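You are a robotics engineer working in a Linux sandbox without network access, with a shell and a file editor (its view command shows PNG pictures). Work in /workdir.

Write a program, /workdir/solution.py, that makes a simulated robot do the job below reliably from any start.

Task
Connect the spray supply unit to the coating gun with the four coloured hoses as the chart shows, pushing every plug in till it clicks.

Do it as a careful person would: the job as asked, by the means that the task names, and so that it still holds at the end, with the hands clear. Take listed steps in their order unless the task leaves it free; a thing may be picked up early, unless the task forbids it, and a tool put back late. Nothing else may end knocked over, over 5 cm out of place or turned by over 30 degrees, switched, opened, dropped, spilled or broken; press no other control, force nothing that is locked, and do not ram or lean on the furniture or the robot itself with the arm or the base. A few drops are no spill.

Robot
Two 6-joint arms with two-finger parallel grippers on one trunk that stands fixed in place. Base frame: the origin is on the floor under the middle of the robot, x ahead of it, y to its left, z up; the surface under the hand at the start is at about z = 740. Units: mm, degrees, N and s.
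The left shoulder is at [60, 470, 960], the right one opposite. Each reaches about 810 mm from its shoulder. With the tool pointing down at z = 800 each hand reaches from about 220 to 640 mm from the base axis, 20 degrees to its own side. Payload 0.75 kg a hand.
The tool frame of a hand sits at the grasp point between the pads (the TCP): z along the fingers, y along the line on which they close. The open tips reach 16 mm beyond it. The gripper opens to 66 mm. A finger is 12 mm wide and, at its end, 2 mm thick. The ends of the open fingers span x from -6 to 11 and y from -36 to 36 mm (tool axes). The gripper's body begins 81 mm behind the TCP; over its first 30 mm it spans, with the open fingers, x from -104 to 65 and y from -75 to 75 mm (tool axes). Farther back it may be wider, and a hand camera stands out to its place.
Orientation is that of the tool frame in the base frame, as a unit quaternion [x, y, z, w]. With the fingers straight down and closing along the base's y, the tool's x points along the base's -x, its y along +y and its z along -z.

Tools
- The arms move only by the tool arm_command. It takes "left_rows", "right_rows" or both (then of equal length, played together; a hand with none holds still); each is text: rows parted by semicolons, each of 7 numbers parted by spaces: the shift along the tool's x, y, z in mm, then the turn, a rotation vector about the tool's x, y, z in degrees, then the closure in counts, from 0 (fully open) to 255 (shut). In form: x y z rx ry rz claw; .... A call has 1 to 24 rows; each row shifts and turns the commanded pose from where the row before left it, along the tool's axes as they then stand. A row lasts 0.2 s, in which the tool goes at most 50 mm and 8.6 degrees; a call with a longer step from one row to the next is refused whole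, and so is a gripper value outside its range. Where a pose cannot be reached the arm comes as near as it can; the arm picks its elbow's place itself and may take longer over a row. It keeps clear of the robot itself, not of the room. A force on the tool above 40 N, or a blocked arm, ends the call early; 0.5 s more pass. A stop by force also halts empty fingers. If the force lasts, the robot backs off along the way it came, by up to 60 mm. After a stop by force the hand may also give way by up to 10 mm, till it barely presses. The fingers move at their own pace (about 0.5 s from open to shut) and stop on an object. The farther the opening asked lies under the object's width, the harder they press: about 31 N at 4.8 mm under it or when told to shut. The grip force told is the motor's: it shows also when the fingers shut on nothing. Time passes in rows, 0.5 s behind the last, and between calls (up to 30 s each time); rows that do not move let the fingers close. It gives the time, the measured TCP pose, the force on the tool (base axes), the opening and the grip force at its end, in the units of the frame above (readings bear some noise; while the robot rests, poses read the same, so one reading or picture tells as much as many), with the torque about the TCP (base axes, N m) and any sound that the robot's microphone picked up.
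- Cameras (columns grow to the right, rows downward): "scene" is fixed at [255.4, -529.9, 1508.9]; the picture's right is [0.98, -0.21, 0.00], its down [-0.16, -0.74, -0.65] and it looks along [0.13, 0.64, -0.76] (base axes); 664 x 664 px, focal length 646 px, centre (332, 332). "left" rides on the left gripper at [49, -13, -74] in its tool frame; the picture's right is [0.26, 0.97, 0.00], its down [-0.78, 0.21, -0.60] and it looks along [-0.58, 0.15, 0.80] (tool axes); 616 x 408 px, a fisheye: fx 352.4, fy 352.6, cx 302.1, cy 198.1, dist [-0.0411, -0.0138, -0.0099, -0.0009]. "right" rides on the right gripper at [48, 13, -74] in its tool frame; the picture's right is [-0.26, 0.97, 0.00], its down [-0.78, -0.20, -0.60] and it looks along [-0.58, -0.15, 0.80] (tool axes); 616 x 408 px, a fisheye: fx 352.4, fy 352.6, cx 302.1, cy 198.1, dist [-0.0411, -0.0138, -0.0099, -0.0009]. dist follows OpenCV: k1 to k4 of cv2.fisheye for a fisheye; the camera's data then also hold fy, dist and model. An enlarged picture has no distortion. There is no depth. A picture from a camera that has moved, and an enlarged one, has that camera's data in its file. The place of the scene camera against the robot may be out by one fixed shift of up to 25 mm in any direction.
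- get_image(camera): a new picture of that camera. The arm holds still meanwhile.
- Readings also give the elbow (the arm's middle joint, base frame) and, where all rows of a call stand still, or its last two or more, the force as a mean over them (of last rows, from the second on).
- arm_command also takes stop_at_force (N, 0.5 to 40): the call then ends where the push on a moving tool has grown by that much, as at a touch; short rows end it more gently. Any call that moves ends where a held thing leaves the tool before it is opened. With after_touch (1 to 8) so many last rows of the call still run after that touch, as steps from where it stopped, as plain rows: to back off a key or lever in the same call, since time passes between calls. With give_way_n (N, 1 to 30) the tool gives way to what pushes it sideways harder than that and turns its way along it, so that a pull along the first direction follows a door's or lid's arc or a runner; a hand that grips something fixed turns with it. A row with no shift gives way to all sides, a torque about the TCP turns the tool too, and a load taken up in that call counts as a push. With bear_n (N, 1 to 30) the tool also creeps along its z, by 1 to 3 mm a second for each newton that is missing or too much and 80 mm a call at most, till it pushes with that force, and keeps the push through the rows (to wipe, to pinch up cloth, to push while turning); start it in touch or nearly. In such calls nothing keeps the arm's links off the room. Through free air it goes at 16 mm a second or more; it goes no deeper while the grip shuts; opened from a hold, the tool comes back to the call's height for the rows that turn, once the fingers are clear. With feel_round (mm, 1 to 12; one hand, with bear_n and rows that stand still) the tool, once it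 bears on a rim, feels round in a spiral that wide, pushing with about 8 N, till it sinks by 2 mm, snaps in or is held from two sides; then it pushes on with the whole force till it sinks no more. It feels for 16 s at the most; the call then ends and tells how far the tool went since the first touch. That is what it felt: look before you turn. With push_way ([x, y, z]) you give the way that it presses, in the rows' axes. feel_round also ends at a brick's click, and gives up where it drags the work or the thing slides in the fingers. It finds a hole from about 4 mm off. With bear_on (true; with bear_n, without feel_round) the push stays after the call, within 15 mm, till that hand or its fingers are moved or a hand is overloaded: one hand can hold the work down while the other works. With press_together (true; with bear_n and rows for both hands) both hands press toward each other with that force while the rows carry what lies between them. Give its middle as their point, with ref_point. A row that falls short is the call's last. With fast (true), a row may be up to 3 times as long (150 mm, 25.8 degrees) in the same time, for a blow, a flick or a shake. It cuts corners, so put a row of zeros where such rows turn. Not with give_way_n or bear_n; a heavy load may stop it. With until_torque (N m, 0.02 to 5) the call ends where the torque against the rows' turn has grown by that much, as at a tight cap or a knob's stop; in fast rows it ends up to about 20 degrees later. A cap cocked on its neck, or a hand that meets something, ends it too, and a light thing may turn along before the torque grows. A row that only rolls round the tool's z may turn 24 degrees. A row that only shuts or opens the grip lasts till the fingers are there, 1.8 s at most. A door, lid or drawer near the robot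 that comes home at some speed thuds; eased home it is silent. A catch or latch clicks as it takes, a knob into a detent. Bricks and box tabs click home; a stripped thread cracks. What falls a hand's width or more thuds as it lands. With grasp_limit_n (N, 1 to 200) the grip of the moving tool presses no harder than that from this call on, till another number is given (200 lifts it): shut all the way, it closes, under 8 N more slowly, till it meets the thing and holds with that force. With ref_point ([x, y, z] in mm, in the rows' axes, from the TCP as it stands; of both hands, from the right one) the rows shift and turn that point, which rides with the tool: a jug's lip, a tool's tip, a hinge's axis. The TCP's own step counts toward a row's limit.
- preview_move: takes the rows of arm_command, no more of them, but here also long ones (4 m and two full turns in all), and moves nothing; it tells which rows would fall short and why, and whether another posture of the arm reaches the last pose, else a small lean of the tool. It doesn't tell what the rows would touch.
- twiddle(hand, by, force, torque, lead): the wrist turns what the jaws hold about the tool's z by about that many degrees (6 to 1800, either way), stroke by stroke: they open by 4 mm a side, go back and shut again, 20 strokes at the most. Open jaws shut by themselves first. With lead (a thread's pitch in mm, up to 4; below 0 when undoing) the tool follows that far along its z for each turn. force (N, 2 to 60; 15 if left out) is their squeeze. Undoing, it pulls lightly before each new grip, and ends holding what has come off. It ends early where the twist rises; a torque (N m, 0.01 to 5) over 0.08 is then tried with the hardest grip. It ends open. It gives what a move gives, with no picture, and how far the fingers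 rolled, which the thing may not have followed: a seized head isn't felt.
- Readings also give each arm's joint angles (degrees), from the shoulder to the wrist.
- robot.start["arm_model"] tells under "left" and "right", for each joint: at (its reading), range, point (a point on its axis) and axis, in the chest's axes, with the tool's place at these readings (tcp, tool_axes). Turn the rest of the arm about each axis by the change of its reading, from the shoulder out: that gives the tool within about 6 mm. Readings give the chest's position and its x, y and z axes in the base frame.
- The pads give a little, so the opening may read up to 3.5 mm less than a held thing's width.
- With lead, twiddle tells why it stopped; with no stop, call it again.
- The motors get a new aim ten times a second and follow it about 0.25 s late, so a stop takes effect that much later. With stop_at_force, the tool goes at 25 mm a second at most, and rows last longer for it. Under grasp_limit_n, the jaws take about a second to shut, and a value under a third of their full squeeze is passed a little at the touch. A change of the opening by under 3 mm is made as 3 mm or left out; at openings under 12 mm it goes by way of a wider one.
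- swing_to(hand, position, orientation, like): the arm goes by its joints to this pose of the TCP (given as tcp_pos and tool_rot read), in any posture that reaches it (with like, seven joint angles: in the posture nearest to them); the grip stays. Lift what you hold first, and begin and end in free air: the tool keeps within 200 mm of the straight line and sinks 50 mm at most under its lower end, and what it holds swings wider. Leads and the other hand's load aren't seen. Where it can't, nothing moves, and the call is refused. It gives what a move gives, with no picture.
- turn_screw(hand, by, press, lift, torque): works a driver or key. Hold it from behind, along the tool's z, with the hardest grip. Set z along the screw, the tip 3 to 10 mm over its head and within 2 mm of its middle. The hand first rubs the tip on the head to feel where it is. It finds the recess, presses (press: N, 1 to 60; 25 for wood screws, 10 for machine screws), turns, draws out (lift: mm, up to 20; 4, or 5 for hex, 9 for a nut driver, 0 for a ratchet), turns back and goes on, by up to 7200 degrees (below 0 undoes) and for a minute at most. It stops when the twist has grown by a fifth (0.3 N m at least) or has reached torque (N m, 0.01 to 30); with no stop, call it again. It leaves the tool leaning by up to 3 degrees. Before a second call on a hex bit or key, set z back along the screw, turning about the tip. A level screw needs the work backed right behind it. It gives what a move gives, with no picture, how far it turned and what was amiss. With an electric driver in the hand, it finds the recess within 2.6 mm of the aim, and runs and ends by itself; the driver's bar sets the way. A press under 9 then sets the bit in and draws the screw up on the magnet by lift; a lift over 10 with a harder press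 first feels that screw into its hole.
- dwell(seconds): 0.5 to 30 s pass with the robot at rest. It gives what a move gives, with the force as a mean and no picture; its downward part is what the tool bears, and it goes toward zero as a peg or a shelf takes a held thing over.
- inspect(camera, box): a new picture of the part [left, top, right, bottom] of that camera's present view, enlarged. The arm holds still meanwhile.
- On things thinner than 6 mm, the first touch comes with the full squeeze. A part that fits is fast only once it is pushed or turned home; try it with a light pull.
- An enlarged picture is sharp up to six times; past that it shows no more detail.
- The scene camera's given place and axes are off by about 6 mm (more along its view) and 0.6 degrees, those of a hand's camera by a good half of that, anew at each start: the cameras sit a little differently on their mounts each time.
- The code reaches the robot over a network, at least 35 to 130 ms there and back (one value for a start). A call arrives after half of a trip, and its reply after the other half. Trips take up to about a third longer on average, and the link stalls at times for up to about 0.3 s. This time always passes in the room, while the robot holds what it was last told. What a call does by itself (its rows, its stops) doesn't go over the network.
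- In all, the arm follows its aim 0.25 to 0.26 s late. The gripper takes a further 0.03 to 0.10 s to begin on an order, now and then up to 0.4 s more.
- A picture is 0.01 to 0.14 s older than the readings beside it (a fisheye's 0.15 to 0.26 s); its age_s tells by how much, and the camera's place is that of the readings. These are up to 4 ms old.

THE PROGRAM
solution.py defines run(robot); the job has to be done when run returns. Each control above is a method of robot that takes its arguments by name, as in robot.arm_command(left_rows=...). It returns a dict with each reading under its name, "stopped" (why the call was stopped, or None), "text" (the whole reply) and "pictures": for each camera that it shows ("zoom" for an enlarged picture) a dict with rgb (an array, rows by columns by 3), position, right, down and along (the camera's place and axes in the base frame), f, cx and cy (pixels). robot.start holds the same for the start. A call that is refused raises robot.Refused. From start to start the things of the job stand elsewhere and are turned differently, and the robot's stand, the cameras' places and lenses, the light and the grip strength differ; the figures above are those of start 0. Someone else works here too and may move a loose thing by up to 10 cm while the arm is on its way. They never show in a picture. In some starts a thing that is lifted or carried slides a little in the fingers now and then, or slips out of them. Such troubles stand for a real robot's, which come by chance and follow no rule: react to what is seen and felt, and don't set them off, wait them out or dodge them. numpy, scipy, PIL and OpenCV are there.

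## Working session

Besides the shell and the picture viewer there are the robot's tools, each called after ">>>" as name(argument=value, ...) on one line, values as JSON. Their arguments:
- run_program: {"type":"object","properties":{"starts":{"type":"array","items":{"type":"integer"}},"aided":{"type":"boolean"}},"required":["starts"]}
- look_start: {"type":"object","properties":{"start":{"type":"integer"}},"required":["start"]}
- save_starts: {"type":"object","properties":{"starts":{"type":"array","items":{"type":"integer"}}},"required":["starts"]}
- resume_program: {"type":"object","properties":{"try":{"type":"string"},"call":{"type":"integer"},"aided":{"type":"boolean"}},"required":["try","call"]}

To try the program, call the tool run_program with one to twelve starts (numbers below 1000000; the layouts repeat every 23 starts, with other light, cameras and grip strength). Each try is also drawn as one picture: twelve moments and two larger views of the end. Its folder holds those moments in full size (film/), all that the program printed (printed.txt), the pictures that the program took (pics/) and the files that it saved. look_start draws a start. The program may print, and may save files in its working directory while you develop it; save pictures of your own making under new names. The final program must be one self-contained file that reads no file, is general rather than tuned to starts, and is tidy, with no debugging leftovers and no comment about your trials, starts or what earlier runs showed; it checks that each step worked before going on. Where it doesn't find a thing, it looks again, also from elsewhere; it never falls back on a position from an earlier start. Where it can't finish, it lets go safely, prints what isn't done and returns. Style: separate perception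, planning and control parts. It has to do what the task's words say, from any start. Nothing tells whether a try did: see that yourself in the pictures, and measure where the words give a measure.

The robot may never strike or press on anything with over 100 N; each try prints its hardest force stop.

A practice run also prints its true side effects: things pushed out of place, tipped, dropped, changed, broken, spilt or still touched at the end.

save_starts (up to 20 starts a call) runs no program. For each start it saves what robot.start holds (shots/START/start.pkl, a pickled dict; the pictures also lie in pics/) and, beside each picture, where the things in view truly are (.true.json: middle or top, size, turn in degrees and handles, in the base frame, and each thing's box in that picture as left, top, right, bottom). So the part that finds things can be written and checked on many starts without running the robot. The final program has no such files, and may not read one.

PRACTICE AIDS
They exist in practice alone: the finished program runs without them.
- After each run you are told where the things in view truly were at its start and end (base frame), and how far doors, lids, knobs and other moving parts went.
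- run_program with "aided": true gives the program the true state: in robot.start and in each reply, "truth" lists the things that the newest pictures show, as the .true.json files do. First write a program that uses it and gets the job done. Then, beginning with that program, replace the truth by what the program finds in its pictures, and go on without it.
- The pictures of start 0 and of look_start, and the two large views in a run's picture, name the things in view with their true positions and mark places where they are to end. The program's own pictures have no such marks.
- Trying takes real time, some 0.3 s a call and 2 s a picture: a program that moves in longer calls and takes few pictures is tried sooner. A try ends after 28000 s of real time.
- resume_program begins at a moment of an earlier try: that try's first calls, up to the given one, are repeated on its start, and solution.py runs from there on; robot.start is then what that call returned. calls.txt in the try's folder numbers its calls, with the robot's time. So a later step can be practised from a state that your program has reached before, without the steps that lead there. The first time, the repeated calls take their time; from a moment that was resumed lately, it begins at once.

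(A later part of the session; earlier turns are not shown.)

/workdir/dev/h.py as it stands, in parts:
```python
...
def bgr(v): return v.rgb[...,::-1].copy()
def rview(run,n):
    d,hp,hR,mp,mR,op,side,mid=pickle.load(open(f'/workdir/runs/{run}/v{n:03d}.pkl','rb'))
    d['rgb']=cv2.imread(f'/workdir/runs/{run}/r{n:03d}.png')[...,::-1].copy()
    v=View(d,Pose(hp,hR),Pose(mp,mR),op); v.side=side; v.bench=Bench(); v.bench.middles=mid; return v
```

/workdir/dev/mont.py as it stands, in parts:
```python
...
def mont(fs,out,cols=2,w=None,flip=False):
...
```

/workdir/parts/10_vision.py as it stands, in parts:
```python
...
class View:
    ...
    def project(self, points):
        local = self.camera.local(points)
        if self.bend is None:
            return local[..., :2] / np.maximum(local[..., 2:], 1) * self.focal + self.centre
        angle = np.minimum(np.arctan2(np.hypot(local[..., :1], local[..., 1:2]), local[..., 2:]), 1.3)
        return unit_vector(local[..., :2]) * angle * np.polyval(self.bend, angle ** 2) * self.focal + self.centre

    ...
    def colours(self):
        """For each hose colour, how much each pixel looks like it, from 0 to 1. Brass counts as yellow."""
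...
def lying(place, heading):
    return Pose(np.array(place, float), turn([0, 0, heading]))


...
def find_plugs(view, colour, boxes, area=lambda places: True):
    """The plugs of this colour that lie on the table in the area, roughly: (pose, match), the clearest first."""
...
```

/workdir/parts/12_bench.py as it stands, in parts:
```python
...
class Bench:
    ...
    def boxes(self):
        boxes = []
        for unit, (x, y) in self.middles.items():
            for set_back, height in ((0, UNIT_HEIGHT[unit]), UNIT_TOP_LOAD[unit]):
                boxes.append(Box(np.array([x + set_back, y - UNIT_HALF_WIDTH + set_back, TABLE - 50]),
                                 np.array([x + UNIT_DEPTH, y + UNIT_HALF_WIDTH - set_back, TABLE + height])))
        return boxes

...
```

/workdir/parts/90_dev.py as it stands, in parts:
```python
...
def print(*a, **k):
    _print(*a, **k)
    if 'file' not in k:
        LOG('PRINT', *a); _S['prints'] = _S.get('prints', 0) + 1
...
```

```bash
cd /workdir && cat parts/30_arm.py parts/40_job.py
```

```text
# ======================================================================================================
# Control
# ======================================================================================================

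class Setback(Exception):
    """A step did not work out."""


def pose_in(reply, side):
    return Pose(np.array(reply[f'{side}_tcp_pos'], float), Rotation.from_quat(reply[f'{side}_tool_rot']).as_matrix())


def camera_in(picture):
    axes = np.transpose([picture['right'], picture['down'], picture['along']])
    return Pose(np.array(picture['position'], float), Rotation.from_matrix(axes).as_matrix())


class Lags:
    """How far each joint trails its command: by a sag, and by friction against the way it last went."""

    def __init__(self):
        self.values = np.array([[0, -0.45, 0.05, 0, 0, 0], [0.22, 1.15, 0.5, 0.22, 0.22, 0.2]]).T
        self.doubts = np.tile(np.diag([0.3, 0.15]) ** 2, (6, 1, 1))

    def expected(self, ways):
        return self.values[:, 0] + ways * self.values[:, 1]

    def learn(self, seen, ways, travel):
        """A Kalman filter for each joint."""
        self.doubts += np.diag([0.02, 0.008]) ** 2 * (1 + travel / 3)
        for k in np.flatnonzero(ways):
            slope = np.array([1, ways[k]])
            gain = self.doubts[k] @ slope / (slope @ self.doubts[k] @ slope + 0.1 ** 2)
            self.values[k] += gain * np.clip(seen[k] - slope @ self.values[k], -1, 1)
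            self.doubts[k] -= np.outer(gain, slope @ self.doubts[k])
        self.values[:, 1] = self.values[:, 1].clip(0.05)


class Arm:
    """One arm with its gripper and camera. Poses are the true ones, as far as the bench knows them."""
    STIFFNESS = np.array([6.0, 9.0, 9.0, 2.0, 3.0, 2.0])  # N m per degree

    def __init__(self, robot, side, bench):
        self.robot, self.side, self.bench = robot, side, bench
        self.chain = Chain(robot.start, side)
        self.lags = Lags()
        self.sounds = []
        self.take_in(robot.start)
        self.command, self.asked_opening = self.read, FULL_OPENING
        self.given_mount = self.mount = self.read.inverse() @ camera_in(robot.start['pictures'][side])

    @property
    def pose(self):
        return self.bench.true_pose(self.side, self.read)

    def take_in(self, reply):
        self.read = pose_in(reply, self.side)
        self.joints = self.chain.solve(self.read, np.array(reply[f'{self.side}_joint angles'])[Chain.MOVING])[0]
        self.opening = reply[f'{self.side}_opening']
        self.force = np.array(reply[f'{self.side}_force'])
        self.stopped = reply['stopped']
        self.sounds += re.findall(r'heard: (.*)', reply['text'])

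    def view_of(self, picture):
        read = camera_in(picture) @ self.given_mount.inverse()
        return View(picture, self.bench.true_pose(self.side, read), self.mount, self.opening)

    def look(self, points=None):
        """A new picture; with points, an enlarged one of the part that holds them."""
        if points is None:
            return self.view_of(self.robot.get_image(camera=self.side)['pictures'][self.side])
        whole = View(self.robot.start['pictures'][self.side], self.pose, self.mount, self.opening)
        pixels, size = whole.project(points), np.array(whole.rgb.shape[1::-1])
        half = np.clip(np.ptp(pixels, axis=0).max() / 2, 52, size.min() / 2 - 1)
        middle = np.clip((pixels.min(0) + pixels.max(0)) / 2, half, size - half)
        box = [int(value) for value in (*(middle - half), *(middle + half))]
        return self.view_of(self.robot.inspect(camera=self.side, box=box)['pictures']['zoom'])

    def send(self, commands):
        """Commands these poses, a row each, and holds the last for one more."""
        claw = round(255 * (1 - self.asked_opening / FULL_OPENING))
        rows = []
        for command in [*commands, commands[-1]]:
            step = self.command.inverse() @ command
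            count = int(max(np.linalg.norm(step.p) / 45, np.linalg.norm(turn_of(step.R)) / 8.3)) + 1
            part = turn_of(step.R) / count
            rows += [' '.join(f'{value:.3f}' for value in (*step.p @ turn(k * part) / count, *part)) + f' {claw}'
                     for k in range(count)]
            self.command = command
        for first in range(0, len(rows), 24):
            self.take_in(self.robot.arm_command(**{f'{self.side}_rows': ';'.join(rows[first:first + 24])}))
            if self.stopped:
                self.command = self.read
                return

    def move(self, *stops, stride=30.0):
        """Goes through these poses. Each joint's command leads it by as much as it is going to trail."""
        reads = [self.read] + [self.bench.read_pose(self.side, stop) for stop in stops]
        before = joints = self.joints
        ways, runs, commands = np.zeros(6), np.zeros(6), []
        for pose in (pose for a, b in zip(reads, reads[1:]) for pose in self.chain.between(a, b, stride)):
            last, (joints, _) = joints, self.chain.solve(pose, joints)
            step = joints - last
            runs = np.where(step * runs >= 0, runs + step, step)
            ways = np.where(np.abs(runs) > 0.04, np.sign(runs), ways)
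            commands.append(self.chain.forward(joints + self.lags.expected(ways))[0])
        self.send(commands)
        if self.stopped:
            raise Setback(f'the {self.side} arm was stopped: {self.stopped}')
        seen = self.chain.solve(self.command, joints)[0] - self.joints
        if np.abs(seen - self.lags.expected(ways)).max() > 2.5:
            self.command = self.chain.forward(self.joints + self.lags.expected(ways))[0]
            return
        moved, direct = self.joints - before, np.abs(joints - before - runs) < 0.01
        went = np.where(direct & (np.abs(moved) > 0.06), np.sign(moved), ways * (direct | (np.abs(runs) > 0.5)))
        self.lags.learn(seen, went, np.abs(moved).sum())

    def reach(self, pose, within, point=np.zeros(3)):
        """Goes slowly to the pose, and corrects till the point (in the tool frame) is that near its place."""
        for _ in range(4):
            self.move(pose, stride=10.0)
            if np.linalg.norm(self.pose.place(point) - pose.place(point)) < within:
                return

    def push(self, pose, force, point):
        """Aims at the pose and pushes ahead with the point (in the tool frame), allowing for how the joints give."""
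        read = self.bench.read_pose(self.side, pose)
        joints = self.chain.solve(read, self.joints)[0]
        slopes = self.chain.forward(joints)[1]
        ways = np.sign(np.linalg.solve(slopes, np.r_[force * X_AXIS, 0, 0, 0]))
        torques = slopes.T @ np.r_[X_AXIS, np.cross(read.R @ point, X_AXIS) / Chain.HAND_LENGTH] * force / 1000
        torques[1:3] *= min(1, 18 / abs(force))
        self.send([self.chain.forward(joints + self.lags.expected(ways) + torques / self.STIFFNESS)[0]])

    def travel(self, goal, boxes):
        self.move(*route(self.chain, self.pose, goal, max(self.opening, self.asked_opening), boxes))

    def grip(self, opening):
        self.asked_opening = opening
        self.send([self.command] * 2)

    def relax(self):
        """Takes the push off the joints."""
        self.send([self.chain.forward(self.joints + self.lags.expected(0))[0]])

    def heard(self, sound):
        """Whether the sound has come since it was last asked for."""
        others = [each for each in self.sounds if sound not in each]
        came, self.sounds = len(others) < len(self.sounds), others
        return came


@dataclass(eq=False)
class Link:
    """One end of a hose, and the socket that it belongs in."""
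    colour: str
    unit: str
    index: int
    place: np.ndarray  # where its plug was last seen, or is first looked for
    plug: Pose = None
    done: bool = False
    tries: int = 0

    def __str__(self):
        return f'{self.colour} hose to socket {self.index + 1} of the {self.unit} unit'


class Job:
    MOST_TRIES = 7

    def __init__(self, robot):
        self.robot = robot
        self.bench = Bench()
        self.arms = {side: Arm(robot, side, self.bench) for side in ('left', 'right')}
        self.parked = set()
        self.links = []

    # ----- The room that the arms share

    def boxes(self):
        return self.bench.boxes() + [plug_box(self.socket(link)) for link in self.links if link.done]

    def socket(self, link):
        return self.bench.socket(link.unit, link.index)

    def park(self, arm):
        if arm.side not in self.parked:
            arm.travel(Pose(np.array([270, 500 * arm.chain.outward, 990.0]), tool_axes(0, 0)), self.boxes())
            self.parked.add(arm.side)

    def use(self, side):
        """The arm on this side, with the other one out of its way."""
        self.park(self.arms['left' if side == 'right' else 'right'])
        self.parked.discard(side)
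        return self.arms[side]

    def look_at(self, target, distance, pitch, sides):
        """A picture of the target by the first of these arms that can take it, with that arm; or two Nones."""
        for side in sides:
            hand = viewpoint(self.arms[side].chain, self.arms[side].mount, target, distance, pitch)
            if hand is not None:
                arm = self.use(side)
                arm.asked_opening = FULL_OPENING
                arm.travel(hand, self.boxes())
                return arm, arm.look()
        return None, None

    # ----- Finding things

    def find_unit(self, side, unit):
        """Finds the unit's sockets from above and from the front, which also shows how the hand truly lies."""
        arm = self.arms[side]
        views = [arm.view_of(self.robot.start['pictures'][side])]
        arm.mount = measure_mount(views)
        row = socket_row(arm.view_of(views[0].picture), unit)
        first = np.array([480, 230 if unit == 'supply' else 0, SOCKET_Z])
        targets = [first + shift * Y_AXIS for shift in (0, 110, -110, 220, -220, 55, -55, 165, -165, 0)]
        for target in targets:
            view = self.look_at(row.mean(0) if len(row) else target, 340, 0, [side])[1]
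            if view is not None:
                views.append(view)
                arm.mount = measure_mount(views)
                view = arm.view_of(view.picture)
            seen, row = len(row), [] if view is None else socket_row(view, unit)
            if len(row) == 4:
                self.bench.add_rings(side, view, unit, row)
                return self.sight_unit(side, unit, 250, 28)
            if len(row) < seen:
                row = []
        raise Setback(f'the sockets of the {unit} unit were not found')

    def sight_unit(self, side, unit, distance, pitch):
        view = self.look_at(self.bench.socket(unit, 1.5), distance, pitch, [side])[1]
        if view is not None:
            rings = find_rings(view, self.bench.socket(unit, 1.5), (100, 35))[:4]
            if len(rings) > 1:
                self.bench.add_rings(side, view, unit, rings[np.argsort(-rings[:, 1])])

    def note_plugs(self, view, links):
        """Gives each plug in the view to the open link of its colour that expects one nearest to it."""
        face = min(x for x, _ in self.bench.middles.values())
        for colour in {link.colour for link in links}:
            ends = [link for link in self.links if link.colour == colour and not link.done]
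            for plug, _ in find_plugs(view, colour, self.boxes(), lambda places: np.abs(places[:, 0] - face + 120) < 190)[::-1]:
                link = min(ends, key=lambda end: np.linalg.norm(end.place - plug.p))
                if link in links:
                    link.plug = plug
        for link in links:
            link.place = link.place if link.plug is None else link.plug.p

    def survey(self, links):
        """Looks over the table till the plugs of these links are found, the likeliest places first."""
        (face, left), (_, right) = self.bench.middles['supply'], self.bench.middles['gun']
        for pitch, start in ((-18, 235), (0, 300)):
            targets = [np.array([face - 110, y, TABLE]) for y in np.arange(left + start, right - 430, -130)]
            while targets and (missing := [link for link in links if link.plug is None]):
                target = targets.pop(np.argmin([min(abs(link.place[1] - y) for link in missing) for _, y, _ in targets]))
                view = self.look_at(target, 330, pitch, self.sides_for(target))[1]
                if view is not None:
                    self.note_plugs(view, missing)

    def sides_for(self, place):
        """The two sides, the handier one first."""
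        return sorted(self.arms, key=lambda side: (np.linalg.norm(self.arms[side].chain.shoulder - place)
                                                   + 120 * (side in self.parked)))

    # ----- Taking a plug

    def plan(self, link, obstacles):
        """How to take the link's plug: to plug it in, or else to lay it where that is easier."""
        boxes, plug = self.boxes(), link.plug
        obstacles = lying(plug.p, plug.heading).place(obstacles)

        def best(planner, *more):
            plans = [planner(arm.chain, self.bench, plug, obstacles, *more, boxes) for arm in self.arms.values()]
            return min(filter(None, plans), key=lambda plan: plan.cost + 2 * (plan.side in self.parked), default=None)

        plugging = best(plan_plugging, self.socket(link))
        if plugging is not None and plugging.cost < 12:
            return plugging
        plans = list(filter(None, (plugging, best(plan_shifting))))
        if not plans:
            raise Setback('there is no way to take the plug')
        return min(plans, key=lambda plan: plan.cost + (0 if plan.plugs_in else 6 + 3 * link.tries))

    def examine(self, link, plan):
        """Measures the link's plug from above. Returns what lies round it, in its level frame."""
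        arm, boxes = self.use(plan.side), self.boxes()
        hand = lying(link.plug.p, link.plug.heading) @ plan.grasp.hand
        choices = [hand @ Pose(np.array([aside, 0, -back])) for aside, back in ((35, 105), (22, 85), (0, 70))]
        above = next((pose for pose in choices if arm.chain.reaches(self.bench.read_pose(arm.side, pose))
                      and clearance(stacked([pose]), plan.grasp.opening, boxes) > 5), choices[-1])
        arm.asked_opening = next((opening for opening in (FULL_OPENING, 45) if clearance(stacked([above]), opening, boxes) > 12),
                                 plan.grasp.opening)
        arm.travel(above, boxes)
        view = arm.look()
        link.plug = None
        self.note_plugs(view, [link])
        if link.plug is None:
            raise Setback('the plug is no longer where it was seen')
        self.measure(view, link, link.plug, [4, 4, 1.5, 8, 5])
        return lying(link.plug.p, link.plug.heading).local(clutter(view, link.colour, link.plug, boxes))

    def measure(self, view, link, prior, spread):
        plug, support, match = fit_plug(view, link.colour, prior, spread, self.bench.boxes())
        if support + 0.5 * match < 0.7:
            link.plug = None
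            raise Setback('the plug is not where it was expected')
        link.plug, link.place = plug, plug.p

    def pick(self, arm, link, grasp):
        """Takes the plug and lifts it. Returns the hand's pose in the plug's frame."""
        def hand():
            return lying(link.plug.p, link.plug.heading) @ grasp.hand

        if grasp.opening < arm.asked_opening:
            arm.grip(grasp.opening)
        arm.asked_opening = grasp.opening
        arm.move(backed(hand(), 70), backed(hand(), 36))
        self.measure(arm.look(round_plug(link.plug, 20)), link, link.plug, [5, 5, 4, 4, 4])
        arm.reach(backed(hand(), 18), 2.0)
        arm.reach(backed(hand(), grasp.rise), 2.2)
        if grasp.rise > 0.8:
            arm.grip(grasp.width + 1)
            arm.move(hand())
        grip = replace(grasp, skew=0, pitch=grasp.pitch - link.plug.tilt, roll=0).hand
        link.plug = None
        arm.grip(0)
        self.check_hold(arm, grasp.on_hose)
        arm.move(backed(arm.pose, 55))
        self.check_hold(arm, grasp.on_hose)
        return grip

    @staticmethod
    def check_hold(arm, on_hose=False):
        low, high = (2.5, 9) if on_hose else (12, 19.5)
        if not low < arm.opening < high:
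            raise Setback(f'the fingers are {arm.opening:.0f} mm apart, so they do not hold the plug')

    def held(self, view, link, grip):
        """The hand's pose in the frame of the plug that it holds, as the view shows it."""
        plug, support, match = fit_plug(view, link.colour, view.hand @ grip.inverse(), [4, 0.7, 3, 3, 8])
        if support < 0.4:
            raise Setback('the plug has moved too far in the fingers')
        axis = plug.R[:, 0]
        side = unit_vector(np.cross(axis, view.hand.R[:, 2]))
        return Pose(plug.p, np.c_[axis, side, np.cross(axis, side)]).inverse() @ view.hand

    def put_down(self, arm, link, spot, grasp):
        hand = backed(spot @ grasp.hand, grasp.rise + 3)
        arm.travel(backed(hand, 30), self.boxes())
        arm.reach(hand, 3.0)
        link.place = spot.p
        self.let_go(arm, grasp.opening)

    def let_go(self, arm, opening):
        arm.grip(opening)
        arm.move(backed(arm.pose, 70))

    # ----- Plugging in

    def sight_socket(self, arm, link, socket, grip, within):
        """The socket's place and the hold on the plug, both from one picture."""
        self.check_hold(arm)
        around = socket + grid([0], [-1, 1], [-1, 1]) * (within + 13)
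        view = arm.look(np.vstack([around, round_plug(arm.pose @ grip.inverse(), 5)]))
        grip = self.held(view, link, grip)
        hidden = behind_plug(view, view.hand @ grip.inverse())
        for guess in find_rings(view, socket, (within + 10, within + 10), hidden):
            ring, support = fit_ring(view, guess, RING_RADIUS[link.unit], hidden)
            if support > 0.3 and np.abs(guess - socket).max() <= within:
                return ring, grip
        return None, grip

    def plug_in(self, arm, link, grip):
        grip = self.held(arm.look(round_plug(arm.pose @ grip.inverse(), 8)), link, grip)
        expected, boxes = self.socket(link), self.boxes()
        roll, cost = best_roll(arm.chain, grip, expected, boxes)
        if cost > 40:
            raise Setback('the plug lies badly in the fingers')
        for aside in (5, -7, 17):
            arm.travel(plugging_pose(grip, expected - aside * Y_AXIS * arm.chain.outward, roll, 45), boxes)
            socket, grip = self.sight_socket(arm, link, expected, grip, 20)
            if socket is not None:
                break
        for _ in range(3):
            if socket is None:
                raise Setback('the socket was not seen')
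            arm.move(plugging_pose(grip, socket, roll, 25), stride=10.0)
            socket, grip = self.sight_socket(arm, link, socket, grip, 8)
            if socket is not None and self.push_home(arm, grip, socket, roll):
                link.done = True
                arm.relax()
                return self.let_go(arm, 26)
        raise Setback('the plug did not click in')

    def push_home(self, arm, grip, socket, roll):
        home = plugging_pose(grip, socket, roll)
        arm.reach(home.shifted(-14 * X_AXIS), 1.0, grip.local(PLUG_HALF * X_AXIS))
        arm.heard('snap')
        arm.move(home.shifted(-6.5 * X_AXIS), stride=4.0)
        for force in (11, 17, 22, 26, 30, 34):
            arm.push(home.shifted((arm.pose.p - home.p + 1.2)[0] * X_AXIS), force, grip.local(np.zeros(3)))
            if arm.heard('snap'):
                return True
            if arm.stopped:
                break
        return False

    # ----- The whole job

    def connect(self, link):
        if link.plug is None:
            self.survey([link])
        if link.plug is None:
            raise Setback('the plug was not found')
        first = self.plan(link, np.zeros((0, 3)))
        obstacles = self.examine(link, first)
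        plan = self.plan(link, obstacles)
        spot = lying([*link.plug.p[:2], TABLE + HEX_RADIUS], link.plug.heading)
        if not plan.plugs_in:
            arm, overview = self.look_at(np.array([self.socket(link)[0] - 110, link.place[1], TABLE]), 330, -18, [plan.side])
            spot = overview and plan_spot([each.chain for each in self.arms.values()], arm.chain, self.bench, link.plug,
                                          plan.grasp, overview, self.socket(link), self.boxes())
            if spot is None:
                raise Setback('there is no better place for the plug')
        if plan.side != first.side or not plan.plugs_in:
            self.examine(link, plan)
        arm = self.arms[plan.side]
        try:
            grip = self.pick(arm, link, plan.grasp)
            if plan.plugs_in:
                self.plug_in(arm, link, grip)
            else:
                self.put_down(arm, link, spot, plan.grasp)
                link.plug = spot
        except Setback:
            self.recover(arm, link, spot, plan.grasp)
            raise

    def recover(self, arm, link, spot, grasp):
        """Lays down what the hand holds, and takes the hand up."""
        if arm.asked_opening == 0 and arm.opening > 2 and arm.pose.p[2] > TABLE + 35:
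            arm.move(arm.pose.shifted(-np.clip(arm.pose.p[0] - self.socket(link)[0] + 60, 0, 45) * X_AXIS))
            self.put_down(arm, link, spot, grasp)
        else:
            link.place = np.array([*arm.pose.p[:2], TABLE])
            self.let_go(arm, grasp.opening)

    def next_link(self, links):
        """Plugs near the sockets go first, before other hoses can come to lie on them."""
        def lateness(link):
            away = np.abs(link.place - self.bench.socket(link.unit, 3 if link.unit == 'supply' else 0))
            return 0.7 * away[0] + away[1] + 150 * max(link.tries - 1, 0)
        return min(links, key=lateness)

    def work(self):
        self.find_unit('left', 'supply')
        self.find_unit('right', 'gun')
        for colour, indices in {'blue': (0, 2), 'yellow': (1, 0), 'red': (2, 3), 'white': (3, 1)}.items():
            for unit, index, outward in zip(('supply', 'gun'), indices, (105, -150)):
                self.links.append(Link(colour, unit, index, np.array([*self.bench.middles[unit] + [-110, outward], TABLE])))
        for unit in ('supply', 'gun'):
            self.survey([link for link in self.links if link.unit == unit])
            while links := [link for link in self.links if link.unit == unit and not link.done and link.tries < self.MOST_TRIES]:
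                link = self.next_link(links)
                link.tries += 1
                try:
                    self.connect(link)
                except Setback as setback:
                    print(f'{link}: {setback}')


def run(robot):
    job = Job(robot)
    try:
        job.work()
    except Setback as setback:
        print(f'Given up: {setback}')
    for arm in job.arms.values():
        job.park(arm)
    for link in job.links:
        if not link.done:
            print(f'Not done: {link}')
```

```bash
cd /workdir && cat parts/90_dev.py parts/95_exp.py dev/h.py dev/calib.py dev/obsv.py dev/lay.py dev/mk.sh
```

```text
# ---- development hooks
import pickle, time, traceback, os
np.set_printoptions(suppress=True, precision=1, linewidth=200)
_log = open('log.txt', 'w', buffering=1)
_S = dict(n=0, truth=None, t=0, calls=0)
def LOG(*a): print('%5.1f #%d' % (_S['t'], _S['calls']), *a, file=_log)
def _dots(im, uv, col=(255, 0, 255), r=1.2):
    for u in np.reshape(uv, (-1, 2)):
        if np.abs(u).max() < 5000: cv2.circle(im, (int(round(u[0] * 16)), int(round(u[1] * 16))), int(r * 16), col, -1, cv2.LINE_AA, 4)
    return im
def _im(v):
    if '_dbg' not in v.picture:
        v.picture['_dbg'] = v.rgb[..., ::-1].copy()
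    return v.picture['_dbg']
def _save(v): cv2.imwrite('v%03d.jpg' % v.picture.get('_n', 0), _im(v)[::-1, ::-1])
def _tr(v, colour, p):
    t = v.picture.get('_truth')
    if isinstance(t, dict): t = t.get('things', t)
    c = [o for o in t or [] if o['name'] == colour + ' hose plug']
    if not c: return ''
    o = min(c, key=lambda o: np.linalg.norm(np.array(o['centre']) - p))
    return 'TRUE %s yaw %s tilt %s ERR %s' % (o['centre'], o['yaw'] + 90, o['tilt'], p - o['centre'])
def _wrap(owner, name, after=None, before=None):
    get = owner.__getitem__ if isinstance(owner, dict) else lambda n: getattr(owner, n)
    f = get(name)
    def g(*a, **k):
        if before: before(*a, **k)
        r = f(*a, **k)
        if after: after(r, *a, **k)
        return r
    if isinstance(owner, dict): owner[name] = g
    else: setattr(owner, name, g)
def _plug(r, v, colour, prior, *a):
    p, su, ma = r; loc = v.hand.inverse() @ p
    LOG('  fit_plug v%d' % v.picture.get('_n', 0), colour, p.p, 'head %.1f tilt %.1f' % (p.heading, np.degrees(np.arcsin(p.R[2, 0]))), 'moved', p.p - prior.p, 'inhand', loc.p, 'pitch %.1f sup %.2f match %.2f' % (np.degrees(np.arcsin(loc.R[2, 0])), su, ma), _tr(v, colour, p.p))
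    _dots(_im(v), v.project(p.place(plug_outline(v, p)[:, :3]))); _save(v)
def _plugs(r, v, colour, *a):
    for p, m in r:
        LOG('  found v%d' % v.picture.get('_n', 0), colour, p.p, 'head %.0f match %.2f' % (p.heading, m), _tr(v, colour, p.p))
        _dots(_im(v), v.project(p.place(np.array([[x, 0, 0.] for x in (0, 10, 20, 25, 30)]))), (0, 255, 255))
    _save(v)
def _ring(r, v, guess, radius, hidden):
    LOG('  fit_ring v%d' % v.picture.get('_n', 0), r[0], 'guess', guess, 'sup %.2f' % r[1])
    _dots(_im(v), v.project(arc(r[0], radius, Y_AXIS, Z_AXIS, np.arange(0, 360, 15))[:, :3]), (255, 0, 0)); _save(v)
def _rings(r, v, *a):
    _dots(_im(v), v.project(r), (0, 255, 0), 2); _save(v)
def _clut(r, v, *a):
    _dots(_im(v), v.project(r), (0, 128, 255), .6); _save(v)
_G = globals()
_wrap(_G, 'fit_plug', _plug); _wrap(_G, 'find_plugs', _plugs); _wrap(_G, 'fit_ring', _ring); _wrap(_G, 'find_rings', _rings); _wrap(_G, 'clutter', _clut)
_wrap(_G, 'socket_row', lambda r, v, u: LOG('  row', u, np.reshape(r, (-1, 3))[:, :2].ravel()))
_wrap(_G, 'measure_mount', lambda r, v: LOG('  mount', r.p))
_wrap(_G, 'best_roll', None)
_wrap(Bench, 'add_rings', lambda r, b, *a: LOG('  bench', b.middles, {k: (e.p, turn_of(e.R)) for k, e in b.errors.items()}))
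def _mv(r, arm, *stops, **k):
    g = stops[-1]
    LOG(' ', arm.side[0], 'move', g.p, arm.chain.angles(g), 'err', arm.pose.p - g.p, turn_of(arm.pose.R @ g.R.T), 'F', arm.force, 'open', arm.opening)
_wrap(Arm, 'move', _mv)
def _push(r, arm, g, f, *a):
    q = arm.chain.solve(arm.bench.read_pose(arm.side, g), arm.joints)[0]
    LOG(' ', arm.side[0], 'push', f, g.p, 'err', arm.pose.p - g.p, turn_of(arm.pose.R @ g.R.T), 'dq', np.round(10 * (arm.joints - q)), 'F', arm.force, arm.sounds, arm.stopped or '')
_wrap(Arm, 'push', _push)
_raw = open('raw.txt', 'w', buffering=1)
def _take(r, arm, reply):
    if not hasattr(arm, 'command'): return
    c = arm.chain.solve(arm.command, arm.joints)[0]; sl = arm.chain.forward(arm.joints)[1]
    arm.tau = sl.T @ np.r_[arm.force / 1000, np.array(reply[arm.side + '_moment']) / Chain.HAND_LENGTH]
    arm.dq = c - arm.joints
    _raw.write(' '.join([str(_S['calls']), '01'[arm.side == 'right'], '01'[bool(arm.stopped)]] + ['%.3f' % x for x in (*arm.joints, *arm.dq, *arm.tau, *arm.force)]) + '\n')
_wrap(Arm, 'take_in', _take)
_wrap(Arm, 'grip', lambda r, arm, o: LOG(' ', arm.side[0], 'grip', o, arm.opening))
_wrap(Arm, 'relax', lambda r, arm: LOG(' ', arm.side[0], 'relax', arm.pose.p, arm.force))
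def _look(v, arm, *a):
    pickle.dump(({k: x for k, x in v.picture.items() if k not in ('_dbg', 'rgb')}, v.hand.p, v.hand.R, v.mount.p, v.mount.R, v.opening, arm.side, {k: m for k, m in arm.bench.middles.items()}), open('v%03d.pkl' % v.picture['_n'], 'wb'))
    cv2.imwrite('r%03d.png' % v.picture['_n'], v.rgb[..., ::-1]); _save(v)
_wrap(Arm, 'look', _look)
_wrap(Job, 'plan', lambda r, j, l, o: LOG('  plan', r.side, r.grasp, 'cost %.1f' % r.cost, r.plugs_in, len(o)))
_wrap(Job, 'connect', before=lambda j, l: LOG('CONNECT', l, l.tries))
_wrap(Job, 'push_home', before=lambda j, arm, grip, socket, roll: LOG('  PUSH socket', socket, 'vs bench', socket - min((j.socket(l) for l in j.links), key=lambda s: np.linalg.norm(s - socket)), 'roll %.0f' % roll, 'grip', grip.p, arm.chain.angles(grip)))
_print = print
class _Cut(BaseException): pass
def print(*a, **k):
    _print(*a, **k)
    if 'file' not in k:
        LOG('PRINT', *a); _S['prints'] = _S.get('prints', 0) + 1
def _enc(o):
    if isinstance(o, _Robot): return ('@robot',)
    if isinstance(o, Bench) and _S.get('inb'): return ('@bench',)
    if isinstance(o, View): return None
    if type(o).__name__ in _G and type(o) is _G[type(o).__name__] and type(o).__module__ == Pose.__module__:
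        return ('@obj', type(o).__name__, {k: _enc(v) for k, v in o.__dict__.items() if k != 'sightings'})
    if isinstance(o, dict): return {k: _enc(v) for k, v in o.items()}
    if isinstance(o, list): return [_enc(v) for v in o]
    return o
def _dec(o, robot):
    if isinstance(o, tuple) and o and isinstance(o[0], str):
        if o[0] == '@robot': return robot
        if o[0] == '@obj':
            x = object.__new__(_G[o[1]]); x.__dict__.update({k: _dec(v, robot) for k, v in o[2].items()}); return x
    if isinstance(o, dict): return {k: _dec(v, robot) for k, v in o.items()}
    if isinstance(o, list): return [_dec(v, robot) for v in o]
    return o
def _dump(name):
    def f(job, *a):
        pickle.dump((name, _enc(job), _enc(list(a)), dict(_S, truth=None)), open('s%03d.pkl' % _S['calls'], 'wb'))
    return f
for _n in ('connect', 'push_home'): _wrap(Job, _n, before=_dump(_n))
def _load(robot, folder, call):
    name, job, args, S = pickle.load(open(f'/workdir/runs/{folder}/s{call:03d}.pkl', 'rb'))
    robot.start = pickle.load(open(f'/workdir/runs/{folder}/start.pkl', 'rb'))
    _S.update(calls=S['calls'], t=S['t'])
    job = _dec(job, robot); args = _dec(args, robot); job.bench.sightings = []
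    for arm in job.arms.values(): arm.bench = job.bench
    return job, [job.arms[a.side] if isinstance(a, Arm) else a for a in args]
class _Robot:
    def __init__(s, r): s._r = r; s.start = r.start; s.Refused = r.Refused
    def __getattr__(s, name):
        def f(**k):
            if _S.get('prints', 0) >= MAXPRINT or time.time() - _S['t0'] > MAXTIME: raise _Cut()
            t = time.time()
            r = getattr(s._r, name)(**k); _S['calls'] += 1; _S['t'] = r.get('t', _S['t'])
            _T[name] = _T.get(name, np.zeros(2)) + [1, time.time() - t]
            for p in (r.get('pictures') or {}).values():
                p['_n'] = _S['calls']; p['_truth'] = r.get('truth')
            h = re.findall(r'heard: .*', r['text'])
            if h or r.get('stopped'): LOG('   ', h, r.get('stopped'))
            return r
        return f
_run = run; _T = {}
MAXPRINT, MAXTIME = 4, 1000
def run(robot):
    _S['t0'] = time.time(); robot = _Robot(robot)
    try:
        if 'experiment' in _G: experiment(robot)
        else: _run(robot)
    except _Cut: _print('CUT')
    except Exception: _print(traceback.format_exc())
    if 'arm_model' in robot.start: pickle.dump({k: v for k, v in robot.start.items()}, open('start.pkl', 'wb'))
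    _print('real %.0f s from %s, sim %.0f s, %d calls' % (time.time() - _S['t0'], time.strftime('%H:%M:%S', time.gmtime(_S['t0'])), _S['t'], _S['calls']), _T)
def _truth(job, arm, colour):
    r = job.robot.get_image(camera=arm.side)
    v = arm.view_of(r['pictures'][arm.side]); _save(v)
    LOG('     ', _tr(v, colour, arm.pose.p)[:46], 'tau', np.round(arm.tau, 1), 'open', arm.opening)
def experiment(robot):
    job, (arm, grip, socket, roll) = _load(robot, '015_start2', 32)
    link = [l for l in job.links if l.colour == 'red' and l.unit == 'supply'][0]
    for yaw, pit in ((-3.5, -2), (-5, -2), (-1.5, -2), (-4, 1), (-4, -5)):
        LOG('TRY', yaw, pit)
        R = turn([0, 0, yaw]) @ turn([0, -pit, 0])
        def pose(short):
            h = plugging_pose(grip, socket, roll, short)
            return Pose(socket + R @ (h.p - socket), R @ h.R)
        arm.move(pose(30), stride=10)
        s, grip = job.sight_socket(arm, link, socket, grip, 8)
        socket = socket if s is None else s
        arm.move(pose(20), stride=5)
        arm.move(pose(12), stride=5)
        home = pose(0); trim = np.zeros(3)
        for force in (6, 12, 18, 24, 30, 36, 42):
            off = arm.pose.p - home.p
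            trim = np.clip(trim - 0.7 * off * [0, 1, 1], -3, 3)
            arm.push(home.shifted(max(off[0] + 1.2, -6) * X_AXIS + trim), force, grip.local(np.zeros(3)))
            LOG('      off', arm.pose.p - home.p)
            if force in (6, 24, 36): _truth(job, arm, 'red')
            if arm.heard('snap') or arm.stopped: break
        arm.relax()
        for force in (-15, -22, -32):
            arm.push(home.shifted((arm.pose.p - home.p - 1.2)[0] * X_AXIS), force, grip.local(np.zeros(3)))
            if arm.heard('pop') or (arm.pose.p - home.p)[0] < -8: break
"""dev helpers: load the parts as one namespace"""
import sys,glob,pickle,json,time
sys.path.insert(0,'/workdir/dev')
for _f in sorted(glob.glob('/workdir/parts/[0-8]*.py')): exec(compile(open(_f).read(),_f,'exec'),globals())
from mont import mont
np.set_printoptions(suppress=True,precision=2,linewidth=220)
def rpose(rep,side): return Pose(np.array(rep[side+'_tcp_pos'],float),Rotation.from_quat(rep[side+'_tool_rot']).as_matrix())
def campose(d): return Pose(np.array(d['position'],float),Rotation.from_matrix(np.array([d['right'],d['down'],d['along']]).T).as_matrix())
def start(s): return pickle.load(open(f'/workdir/shots/{s}/start.pkl','rb'))
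def sview(st,side):
    h=rpose(st,side); d=st['pictures'][side]; return View(d,h,h.inverse()@campose(d),st[side+'_opening'])
def dots(im,uv,col=(255,0,255),r=1.3):
    for u in np.reshape(uv,(-1,2)):
        if np.abs(u).max()<5000: cv2.circle(im,(int(round(u[0]*16)),int(round(u[1]*16))),int(r*16),col,-1,cv2.LINE_AA,4)
    return im
def bgr(v): return v.rgb[...,::-1].copy()
def rview(run,n):
    d,hp,hR,mp,mR,op,side,mid=pickle.load(open(f'/workdir/runs/{run}/v{n:03d}.pkl','rb'))
    d['rgb']=cv2.imread(f'/workdir/runs/{run}/r{n:03d}.png')[...,::-1].copy()
    v=View(d,Pose(hp,hR),Pose(mp,mR),op); v.side=side; v.bench=Bench(); v.bench.middles=mid; return v
import sys,re,glob
from lay import *
def nums(s): return np.array(re.findall(r'-?\d+\.?\d*',s),float)
def observations(run):
    s=int(run.split('start')[1]); b=truebench(s); st=pickle.load(open(f'/workdir/runs/{run}/start.pkl','rb'))
    ch={k:Chain(st,k) for k in ('left','right')}; gm={k:pose_in(st,k).inverse()@camera_in(st['pictures'][k]) for k in ch}
    socks=np.array([b.socket(u,i) for u in b.middles for i in range(4)])
    V={};obs=[]
    def view(n):
        if n not in V:
            v=rview(run,n); v.read=camera_in(v.picture)@gm[v.side].inverse(); c=ch[v.side]; q=c.rest
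            for w in c.between(c.tool,v.read,1e3)[::-3][::-1]: q,miss=c.solve(w,q)
            v.q=q; v.n=n; V[n]=v
        return V[n]
    for l in open(f'/workdir/runs/{run}/log.txt'):
        m=re.search(r'(fit_plug|found|fit_ring) v(\d+)',l)
        if not m or m[2]=='0': continue
        v=view(int(m[2])); rest=l[m.end():]; p=nums(rest)[:3]
        if m[1]=='fit_ring':
            if nums(rest)[-1]<0.6: continue
            t=socks[np.linalg.norm(socks-p,axis=1).argmin()]; obs.append((v,'ring',v.camera.local(p),t,None,None))
        elif 'TRUE' in l:
            tr=nums(l.split('TRUE')[1]); 
            if np.linalg.norm(tr[:3]-p)>25: continue
            if m[1]=='found': obs.append((v,'found',v.camera.local(p),tr[:3],None,None))
            elif nums(l.split('sup')[1])[0]>0.55:
                h,t=nums(l.split('head')[1])[:2]; ax=lambda h,t: np.array([np.cos(np.radians(t))*np.cos(np.radians(h)),np.cos(np.radians(t))*np.sin(np.radians(h)),np.sin(np.radians(t))])
                th=h+(tr[3]-h+90)%180-90; 
                obs.append((v,'plug',v.camera.local(p),tr[:3],ax(h,t)@v.camera.R,ax(th,tr[4]-90)))
    for f in sorted(glob.glob(f'/workdir/runs/{run}/v0[01]*.pkl'))[:4]:
        v=view(int(f[-7:-4])); u='supply' if v.side=='left' else 'gun'
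        if u not in v.bench.middles: r=socket_row(v,u)
        else: r=find_rings(v,v.bench.socket(u,1.5),(100,35))[:4]
        if len(r)==4:
            for i,p in enumerate(r[np.argsort(-r[:,1])]): obs.append((v,'row',v.camera.local(p),b.socket(u,i),None,None))
    return ch,obs
def fit(ch,obs,side,model,show=False):
    obs=[o for o in obs if o[0].side==side]; c=ch[side]; vs={o[0].n:o[0] for o in obs}
    def hands(x):
        H={}
        for n,v in vs.items():
            if model=='A': H[n]=Pose(v.read.p+x[:3],turn(x[3:6])@v.read.R)
            else:
                q=v.q+x[:6]
                if model=='C':
                    t,sl=c.forward(v.q); g=sl[2]/500; q=q+np.r_[0,x[12],x[13],x[14],x[14],0]*(g-np.r_[0,-.8,-.6,0,0,0]*0)
                H[n]=c.forward(q)[0]
            H[n]=H[n]@v.mount@Pose(x[6:9],turn(x[9:12]))
        return H
    def res(x,raw=False):
        H=hands(x); out=[];R=[]
        for v,k,pc,t,a,ta in obs:
            d=H[v.n].local(t)-pc; u=unit_vector(pc); al=d@u; lat=d-al*u; rng=np.linalg.norm(pc)
            sg=0.5+rng/400 if k!='found' else 1+rng/200
            out+=[*lat/sg, al/(0.5+rng/60) if k in('plug','ring') else 0]
            da=np.degrees(np.cross(H[v.n].R@a,ta)) if a is not None else np.zeros(3)
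            out+=[*da/1.5]; R.append((v.n,k,np.linalg.norm(lat),al,da))
        if raw: return R
        return np.r_[out,x[:6]/6,x[6:9]/1.5,x[9:12]/.4,x[12:]/2]
    r=least_squares(res,np.zeros(15),loss='soft_l1'); R=res(r.x,True)
    print(side,model,'cost %.0f n %d'%(r.cost,len(obs)),r.x[:6].round(1),'mount',r.x[6:12].round(1),r.x[12:].round(1) if model=='C' else '',{k:round(float(np.sqrt(np.mean([x[2]**2 for x in R if x[1]==k]))),1) for k in {x[1] for x in R}})
    if show:
        for x in R: print('   ',x[0],x[1],'%.1f %.1f'%(x[2],x[3]),x[4].round(1))
    return r.x
if __name__=='__main__':
  for run in sys.argv[1:]:
    ch,obs=observations(run); print(run)
    for m in 'ABC': fit(ch,obs,'left',m)
from lay import *
def ik(c,p):
    q=c.rest
    for w in c.between(c.tool,p,1e3)[::-3][::-1]: q,m=c.solve(w,q)
    return q
SIG=np.r_[1.2,.8,1.2,3.5,2,2.5,1.5,1.5,2,.35,.35,.35,100,100]
def analyse(s,side,views,pr=True):
    st=start(s); c=Chain(st,side); b=truebench(s); v0=sview(st,side); u='supply' if side=='left' else 'gun'
    S=np.array([b.socket(u,i) for i in range(4)]); I=np.diag(SIG**-2.); used=[]
    def cam(q,x,n=0): return c.forward(q+x[:6]+n)[0]@Pose(x[6:9])
    for d,pitch,yaw,roll in views:
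        R=tool_axes(yaw*c.outward,pitch,roll*c.outward); h=Pose(S.mean(0)-R@v0.mount.place(d*Z_AXIS),R)
        if not c.reaches(h) or clearance(stacked([h]),66,b.boxes())<15: used.append('x'); continue
        q=ik(c,h); seen=v0.from_hand(h).shows(S,margin=4); used.append(int(seen.sum()))
        def f(x,n=0):
            return View(v0.picture,cam(q,x,n),v0.mount@Pose(np.zeros(3),turn(x[9:12])),66).project(S[seen]+[*x[12:],0]).ravel()
        z=np.zeros(14); J=np.array([(f(e*.01)-f(z))/.01 for e in np.eye(14)]).T; N=np.array([(f(z,e*.01)-f(z))/.01 for e in np.eye(6)]).T
        C=N@N.T*.1**2+np.eye(len(J))*.4**2; I=I+J.T@np.linalg.solve(C,J)
    P=np.linalg.inv(I); out=[]
    for h in (plugging_pose(PLUGGING_GRASPS[0].hand if 0 else Grasp(0,22,0,-3,28).hand,S[2],0),Pose(np.array([S[0,0]-150,S[0,1]+(100 if side=='left' else -250),760]),tool_axes(90*c.outward,22))):
        q=ik(c,h); g=lambda x:np.r_[cam(q,x).p-[*x[12:],0],turn_of(cam(q,x).R@h.R.T)]
        J=np.array([(g(e*.01)-g(np.zeros(14)))/.01 for e in np.eye(14)]).T; out.append(np.sqrt(np.diag(J@P@J.T)).round(1))
    print(s,side[0],used,*out)
if __name__=='__main__':
  for V in ([(340,0,0,0),(250,28,0,0)],[(340,0,0,0),(190,25,0,0)],[(340,0,0,0),(190,25,0,0),(220,15,45,0)],[(340,0,0,0),(190,25,0,0),(220,15,45,0),(220,15,-45,0)],[(340,0,0,0),(190,25,0,0),(230,0,65,0),(220,15,-45,0)],[(340,-15,0,0),(190,30,0,0),(230,0,65,0),(230,0,-65,0),(300,15,0,0)]):
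    print(V)
    for s in (2,13,11):
        for side in ('left','right'): analyse(s,side,V)
from h import *
LAY={0:(506,350),1:(506,250),2:(456,300),3:(506,350),4:(506,400),5:(456,400),6:(456,350),7:(456,300),8:(506,300),9:(456,300),10:(506,450),11:(556,350),12:(556,350),13:(506,350),14:(456,400),15:(506,250),16:(456,400),17:(506,250),18:(506,300),19:(456,300),20:(456,250),21:(506,300),22:(506,350)}
WIRE={'blue':(0,2),'yellow':(1,0),'red':(2,3),'white':(3,1)}
def truebench(s):
    X,Y=LAY[s%23]; b=Bench(); b.middles={'supply':np.array([X+.5,Y-104.5]),'gun':np.array([X+.5,Y-350.])}; return b
def trueplugs(s):
    th={}
    for f in glob.glob(f'/workdir/shots/{s}/pics/*.true.json'):
        for o in json.load(open(f))['things']:
            if 'plug' in o['name']: th[(o['name'].split()[0],tuple(o['centre']))]=o
    out=[]
    for (c,p),o in th.items():
        h=(o['yaw']+90+90)%180-90   # -90..90
        h=h if (np.sin(np.radians(h))>0)==(p[1]>100) else h+180
        out.append((c,lying(p,(h+180)%360-180)))
    return out
if __name__=='__main__':
  for s in range(23):
    st=start(s); b=truebench(s); ch={k:Chain(st,k) for k in ('left','right')}; row=[]
    for c,p in sorted(trueplugs(s),key=lambda t:(t[1].p[1]<100,t[0])):
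        u='supply' if p.p[1]>100 else 'gun'; so=b.socket(u,WIRE[c][u=='gun'])
        pl=[plan_plugging(k,b,p,np.zeros((0,3)),so,b.boxes()) for k in ch.values()]; pl=min([x for x in pl if x],key=lambda x:x.cost,default=None)
        f=lambda x:'%s(%d,%d,%d,%d)%.0f'%(x.side[0].upper(),x.grasp.skew,x.grasp.pitch,x.grasp.roll,x.grasp.along,x.cost) if x else 'NONE'
        t=c[0]+':'+f(pl)
        if pl is None or pl.cost>10:
            q=[plan_shifting(k,b,p,np.zeros((0,3)),b.boxes()) for k in ch.values()]; t+='>'+f(min([x for x in q if x],key=lambda x:x.cost,default=None))
        row.append(t)
    print(s,' '.join(row))
#!/bin/bash
cd /workdir
if [ "$1" = final ]; then cat parts/[0-8]*.py > solution.py; else cat parts/[0-9]*.py > solution.py; fi
python3 -m py_compile solution.py && wc -l solution.py
```

```bash
cd /workdir && cat dev/t1.py; ls runs; ls runs/015_start13 | head -80; cat runs/015_start13/log.txt | sed -n 1,200p | cut -c1-200 | grep -n "v43\|v4[0-9]" | head
```

```text
from lay import *
v=rview('015_start13',43); b=v.bench
print(find_plugs(v,'red',b.boxes()))
p=lying([390,329,749],94); px=v.project(p.p); print(px, v.rgb[int(px[1])-6:int(px[1])+7:3,int(px[0])-6:int(px[0])+7:3].reshape(-1,3).tolist())
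ims=[bgr(v)]+[cv2.cvtColor((v.colours[c]*255).astype(np.uint8),8) for c in ('red','white','yellow')]
mont([i[::-1,::-1].copy() for i in ims],'/workdir/tmp/m.jpg',2,500)
002_start1
004_start0
005_start0
006_start0
006_start23
007_start0
008_start0
009_start0
010_start0
011_start0
012_start0
013_start22
014_start16
014_start22
015_start1
015_start10
015_start13
015_start14
015_start16
015_start18
015_start2
015_start20
015_start21
015_start5
015_start6
015_start7
016_start2
017_start2
018_start16
019_start16
020_start2
021_start2
calls.txt
film
film.png
log.txt
pics
printed.txt
r003.png
r005.png
r008.png
r010.png
r013.png
r015.png
r018.png
r025.png
r027.png
r029.png
r043.png
r045.png
r047.png
r049.png
r052.png
r057.png
r059.png
r061.png
r075.png
r078.png
r083.png
r085.png
r087.png
r098.png
r112.png
r114.png
r117.png
r122.png
r124.png
r126.png
r139.png
r141.png
r144.png
r153.png
r155.png
r157.png
r166.png
r173.png
r175.png
r178.png
r186.png
r188.png
r190.png
r201.png
r209.png
s013.pkl
s029.pkl
s041.pkl
s043.pkl
s047.pkl
s061.pkl
s073.pkl
s087.pkl
s098.pkl
s110.pkl
s126.pkl
s139.pkl
s157.pkl
s171.pkl
s190.pkl
s201.pkl
s209.pkl
s222.pkl
solution.py
start.pkl
v000.jpg
v003.jpg
v003.pkl
v005.jpg
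v005.pkl
v008.jpg
v008.pkl
v010.jpg
v010.pkl
67: 81.1 #45   found v45 red [379.5 325.9 748.5] head 86 match 0.95 TRUE [382.0, 325.0, 749.0] yaw 85.0 tilt 90 ERR [-2.5  0.9 -0.5]
74: 89.1 #49   found v49 white [449.3 452.8 748.4] head 78 match 0.94 TRUE [455.0, 452.0, 747.0] yaw 76.0 tilt 90 ERR [-5.7  0.8  1.4]
75: 89.1 #49   fit_plug v49 white [449.  449.9 751.5] head 77.6 tilt 2.7 moved [-0.3 -2.9  3.1] inhand [-33.7  -4.4 110.7] pitch 19.2 sup 0.73 match 0.94 TRUE [455.0, 452.0, 747.0] yaw 76.0 tilt 90 ERR [
```

```bash
cd /workdir/dev && cat > t1.py <<'E'
from lay import *
v=rview('015_start13',43); b=v.bench
print(find_plugs(v,'red',b.boxes()))
m=v.colours['red']; 
p=lying([382,325,749],85); px=v.project(p.p).astype(int); print(px)
c=v.rgb[px[1]-30:px[1]+30,px[0]-40:px[0]+40]
for y in range(10,50,3): print([tuple(int(t) for t in c[y,x]) for x in (36,40,44)])
mont([cv2.resize(c[...,::-1],None,fx=8,fy=8,interpolation=0),bgr(v)],'/workdir/tmp/m.jpg',2,640)
E
python3 t1.py
```

```text
[]
[306 115]
[(69, 96, 128), (68, 90, 94), (68, 83, 78)]
[(74, 96, 92), (69, 88, 83), (99, 79, 75)]
[(73, 94, 88), (71, 84, 79), (145, 74, 70)]
[(70, 91, 86), (91, 79, 74), (166, 71, 66)]
[(70, 86, 82), (128, 74, 70), (170, 75, 72)]
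[(83, 82, 78), (156, 67, 63), (186, 105, 105)]
[(122, 76, 71), (161, 64, 61), (209, 141, 147)]
[(150, 64, 59), (179, 94, 94), (213, 151, 157)]
[(158, 60, 56), (207, 138, 142), (211, 150, 156)]
[(166, 80, 79), (211, 149, 155), (211, 148, 155)]
[(201, 132, 137), (209, 148, 155), (210, 148, 155)]
[(209, 147, 154), (209, 147, 153), (211, 148, 154)]
[(209, 146, 152), (210, 146, 154), (211, 147, 152)]
[(210, 146, 152), (211, 145, 151), (213, 146, 152)]
```

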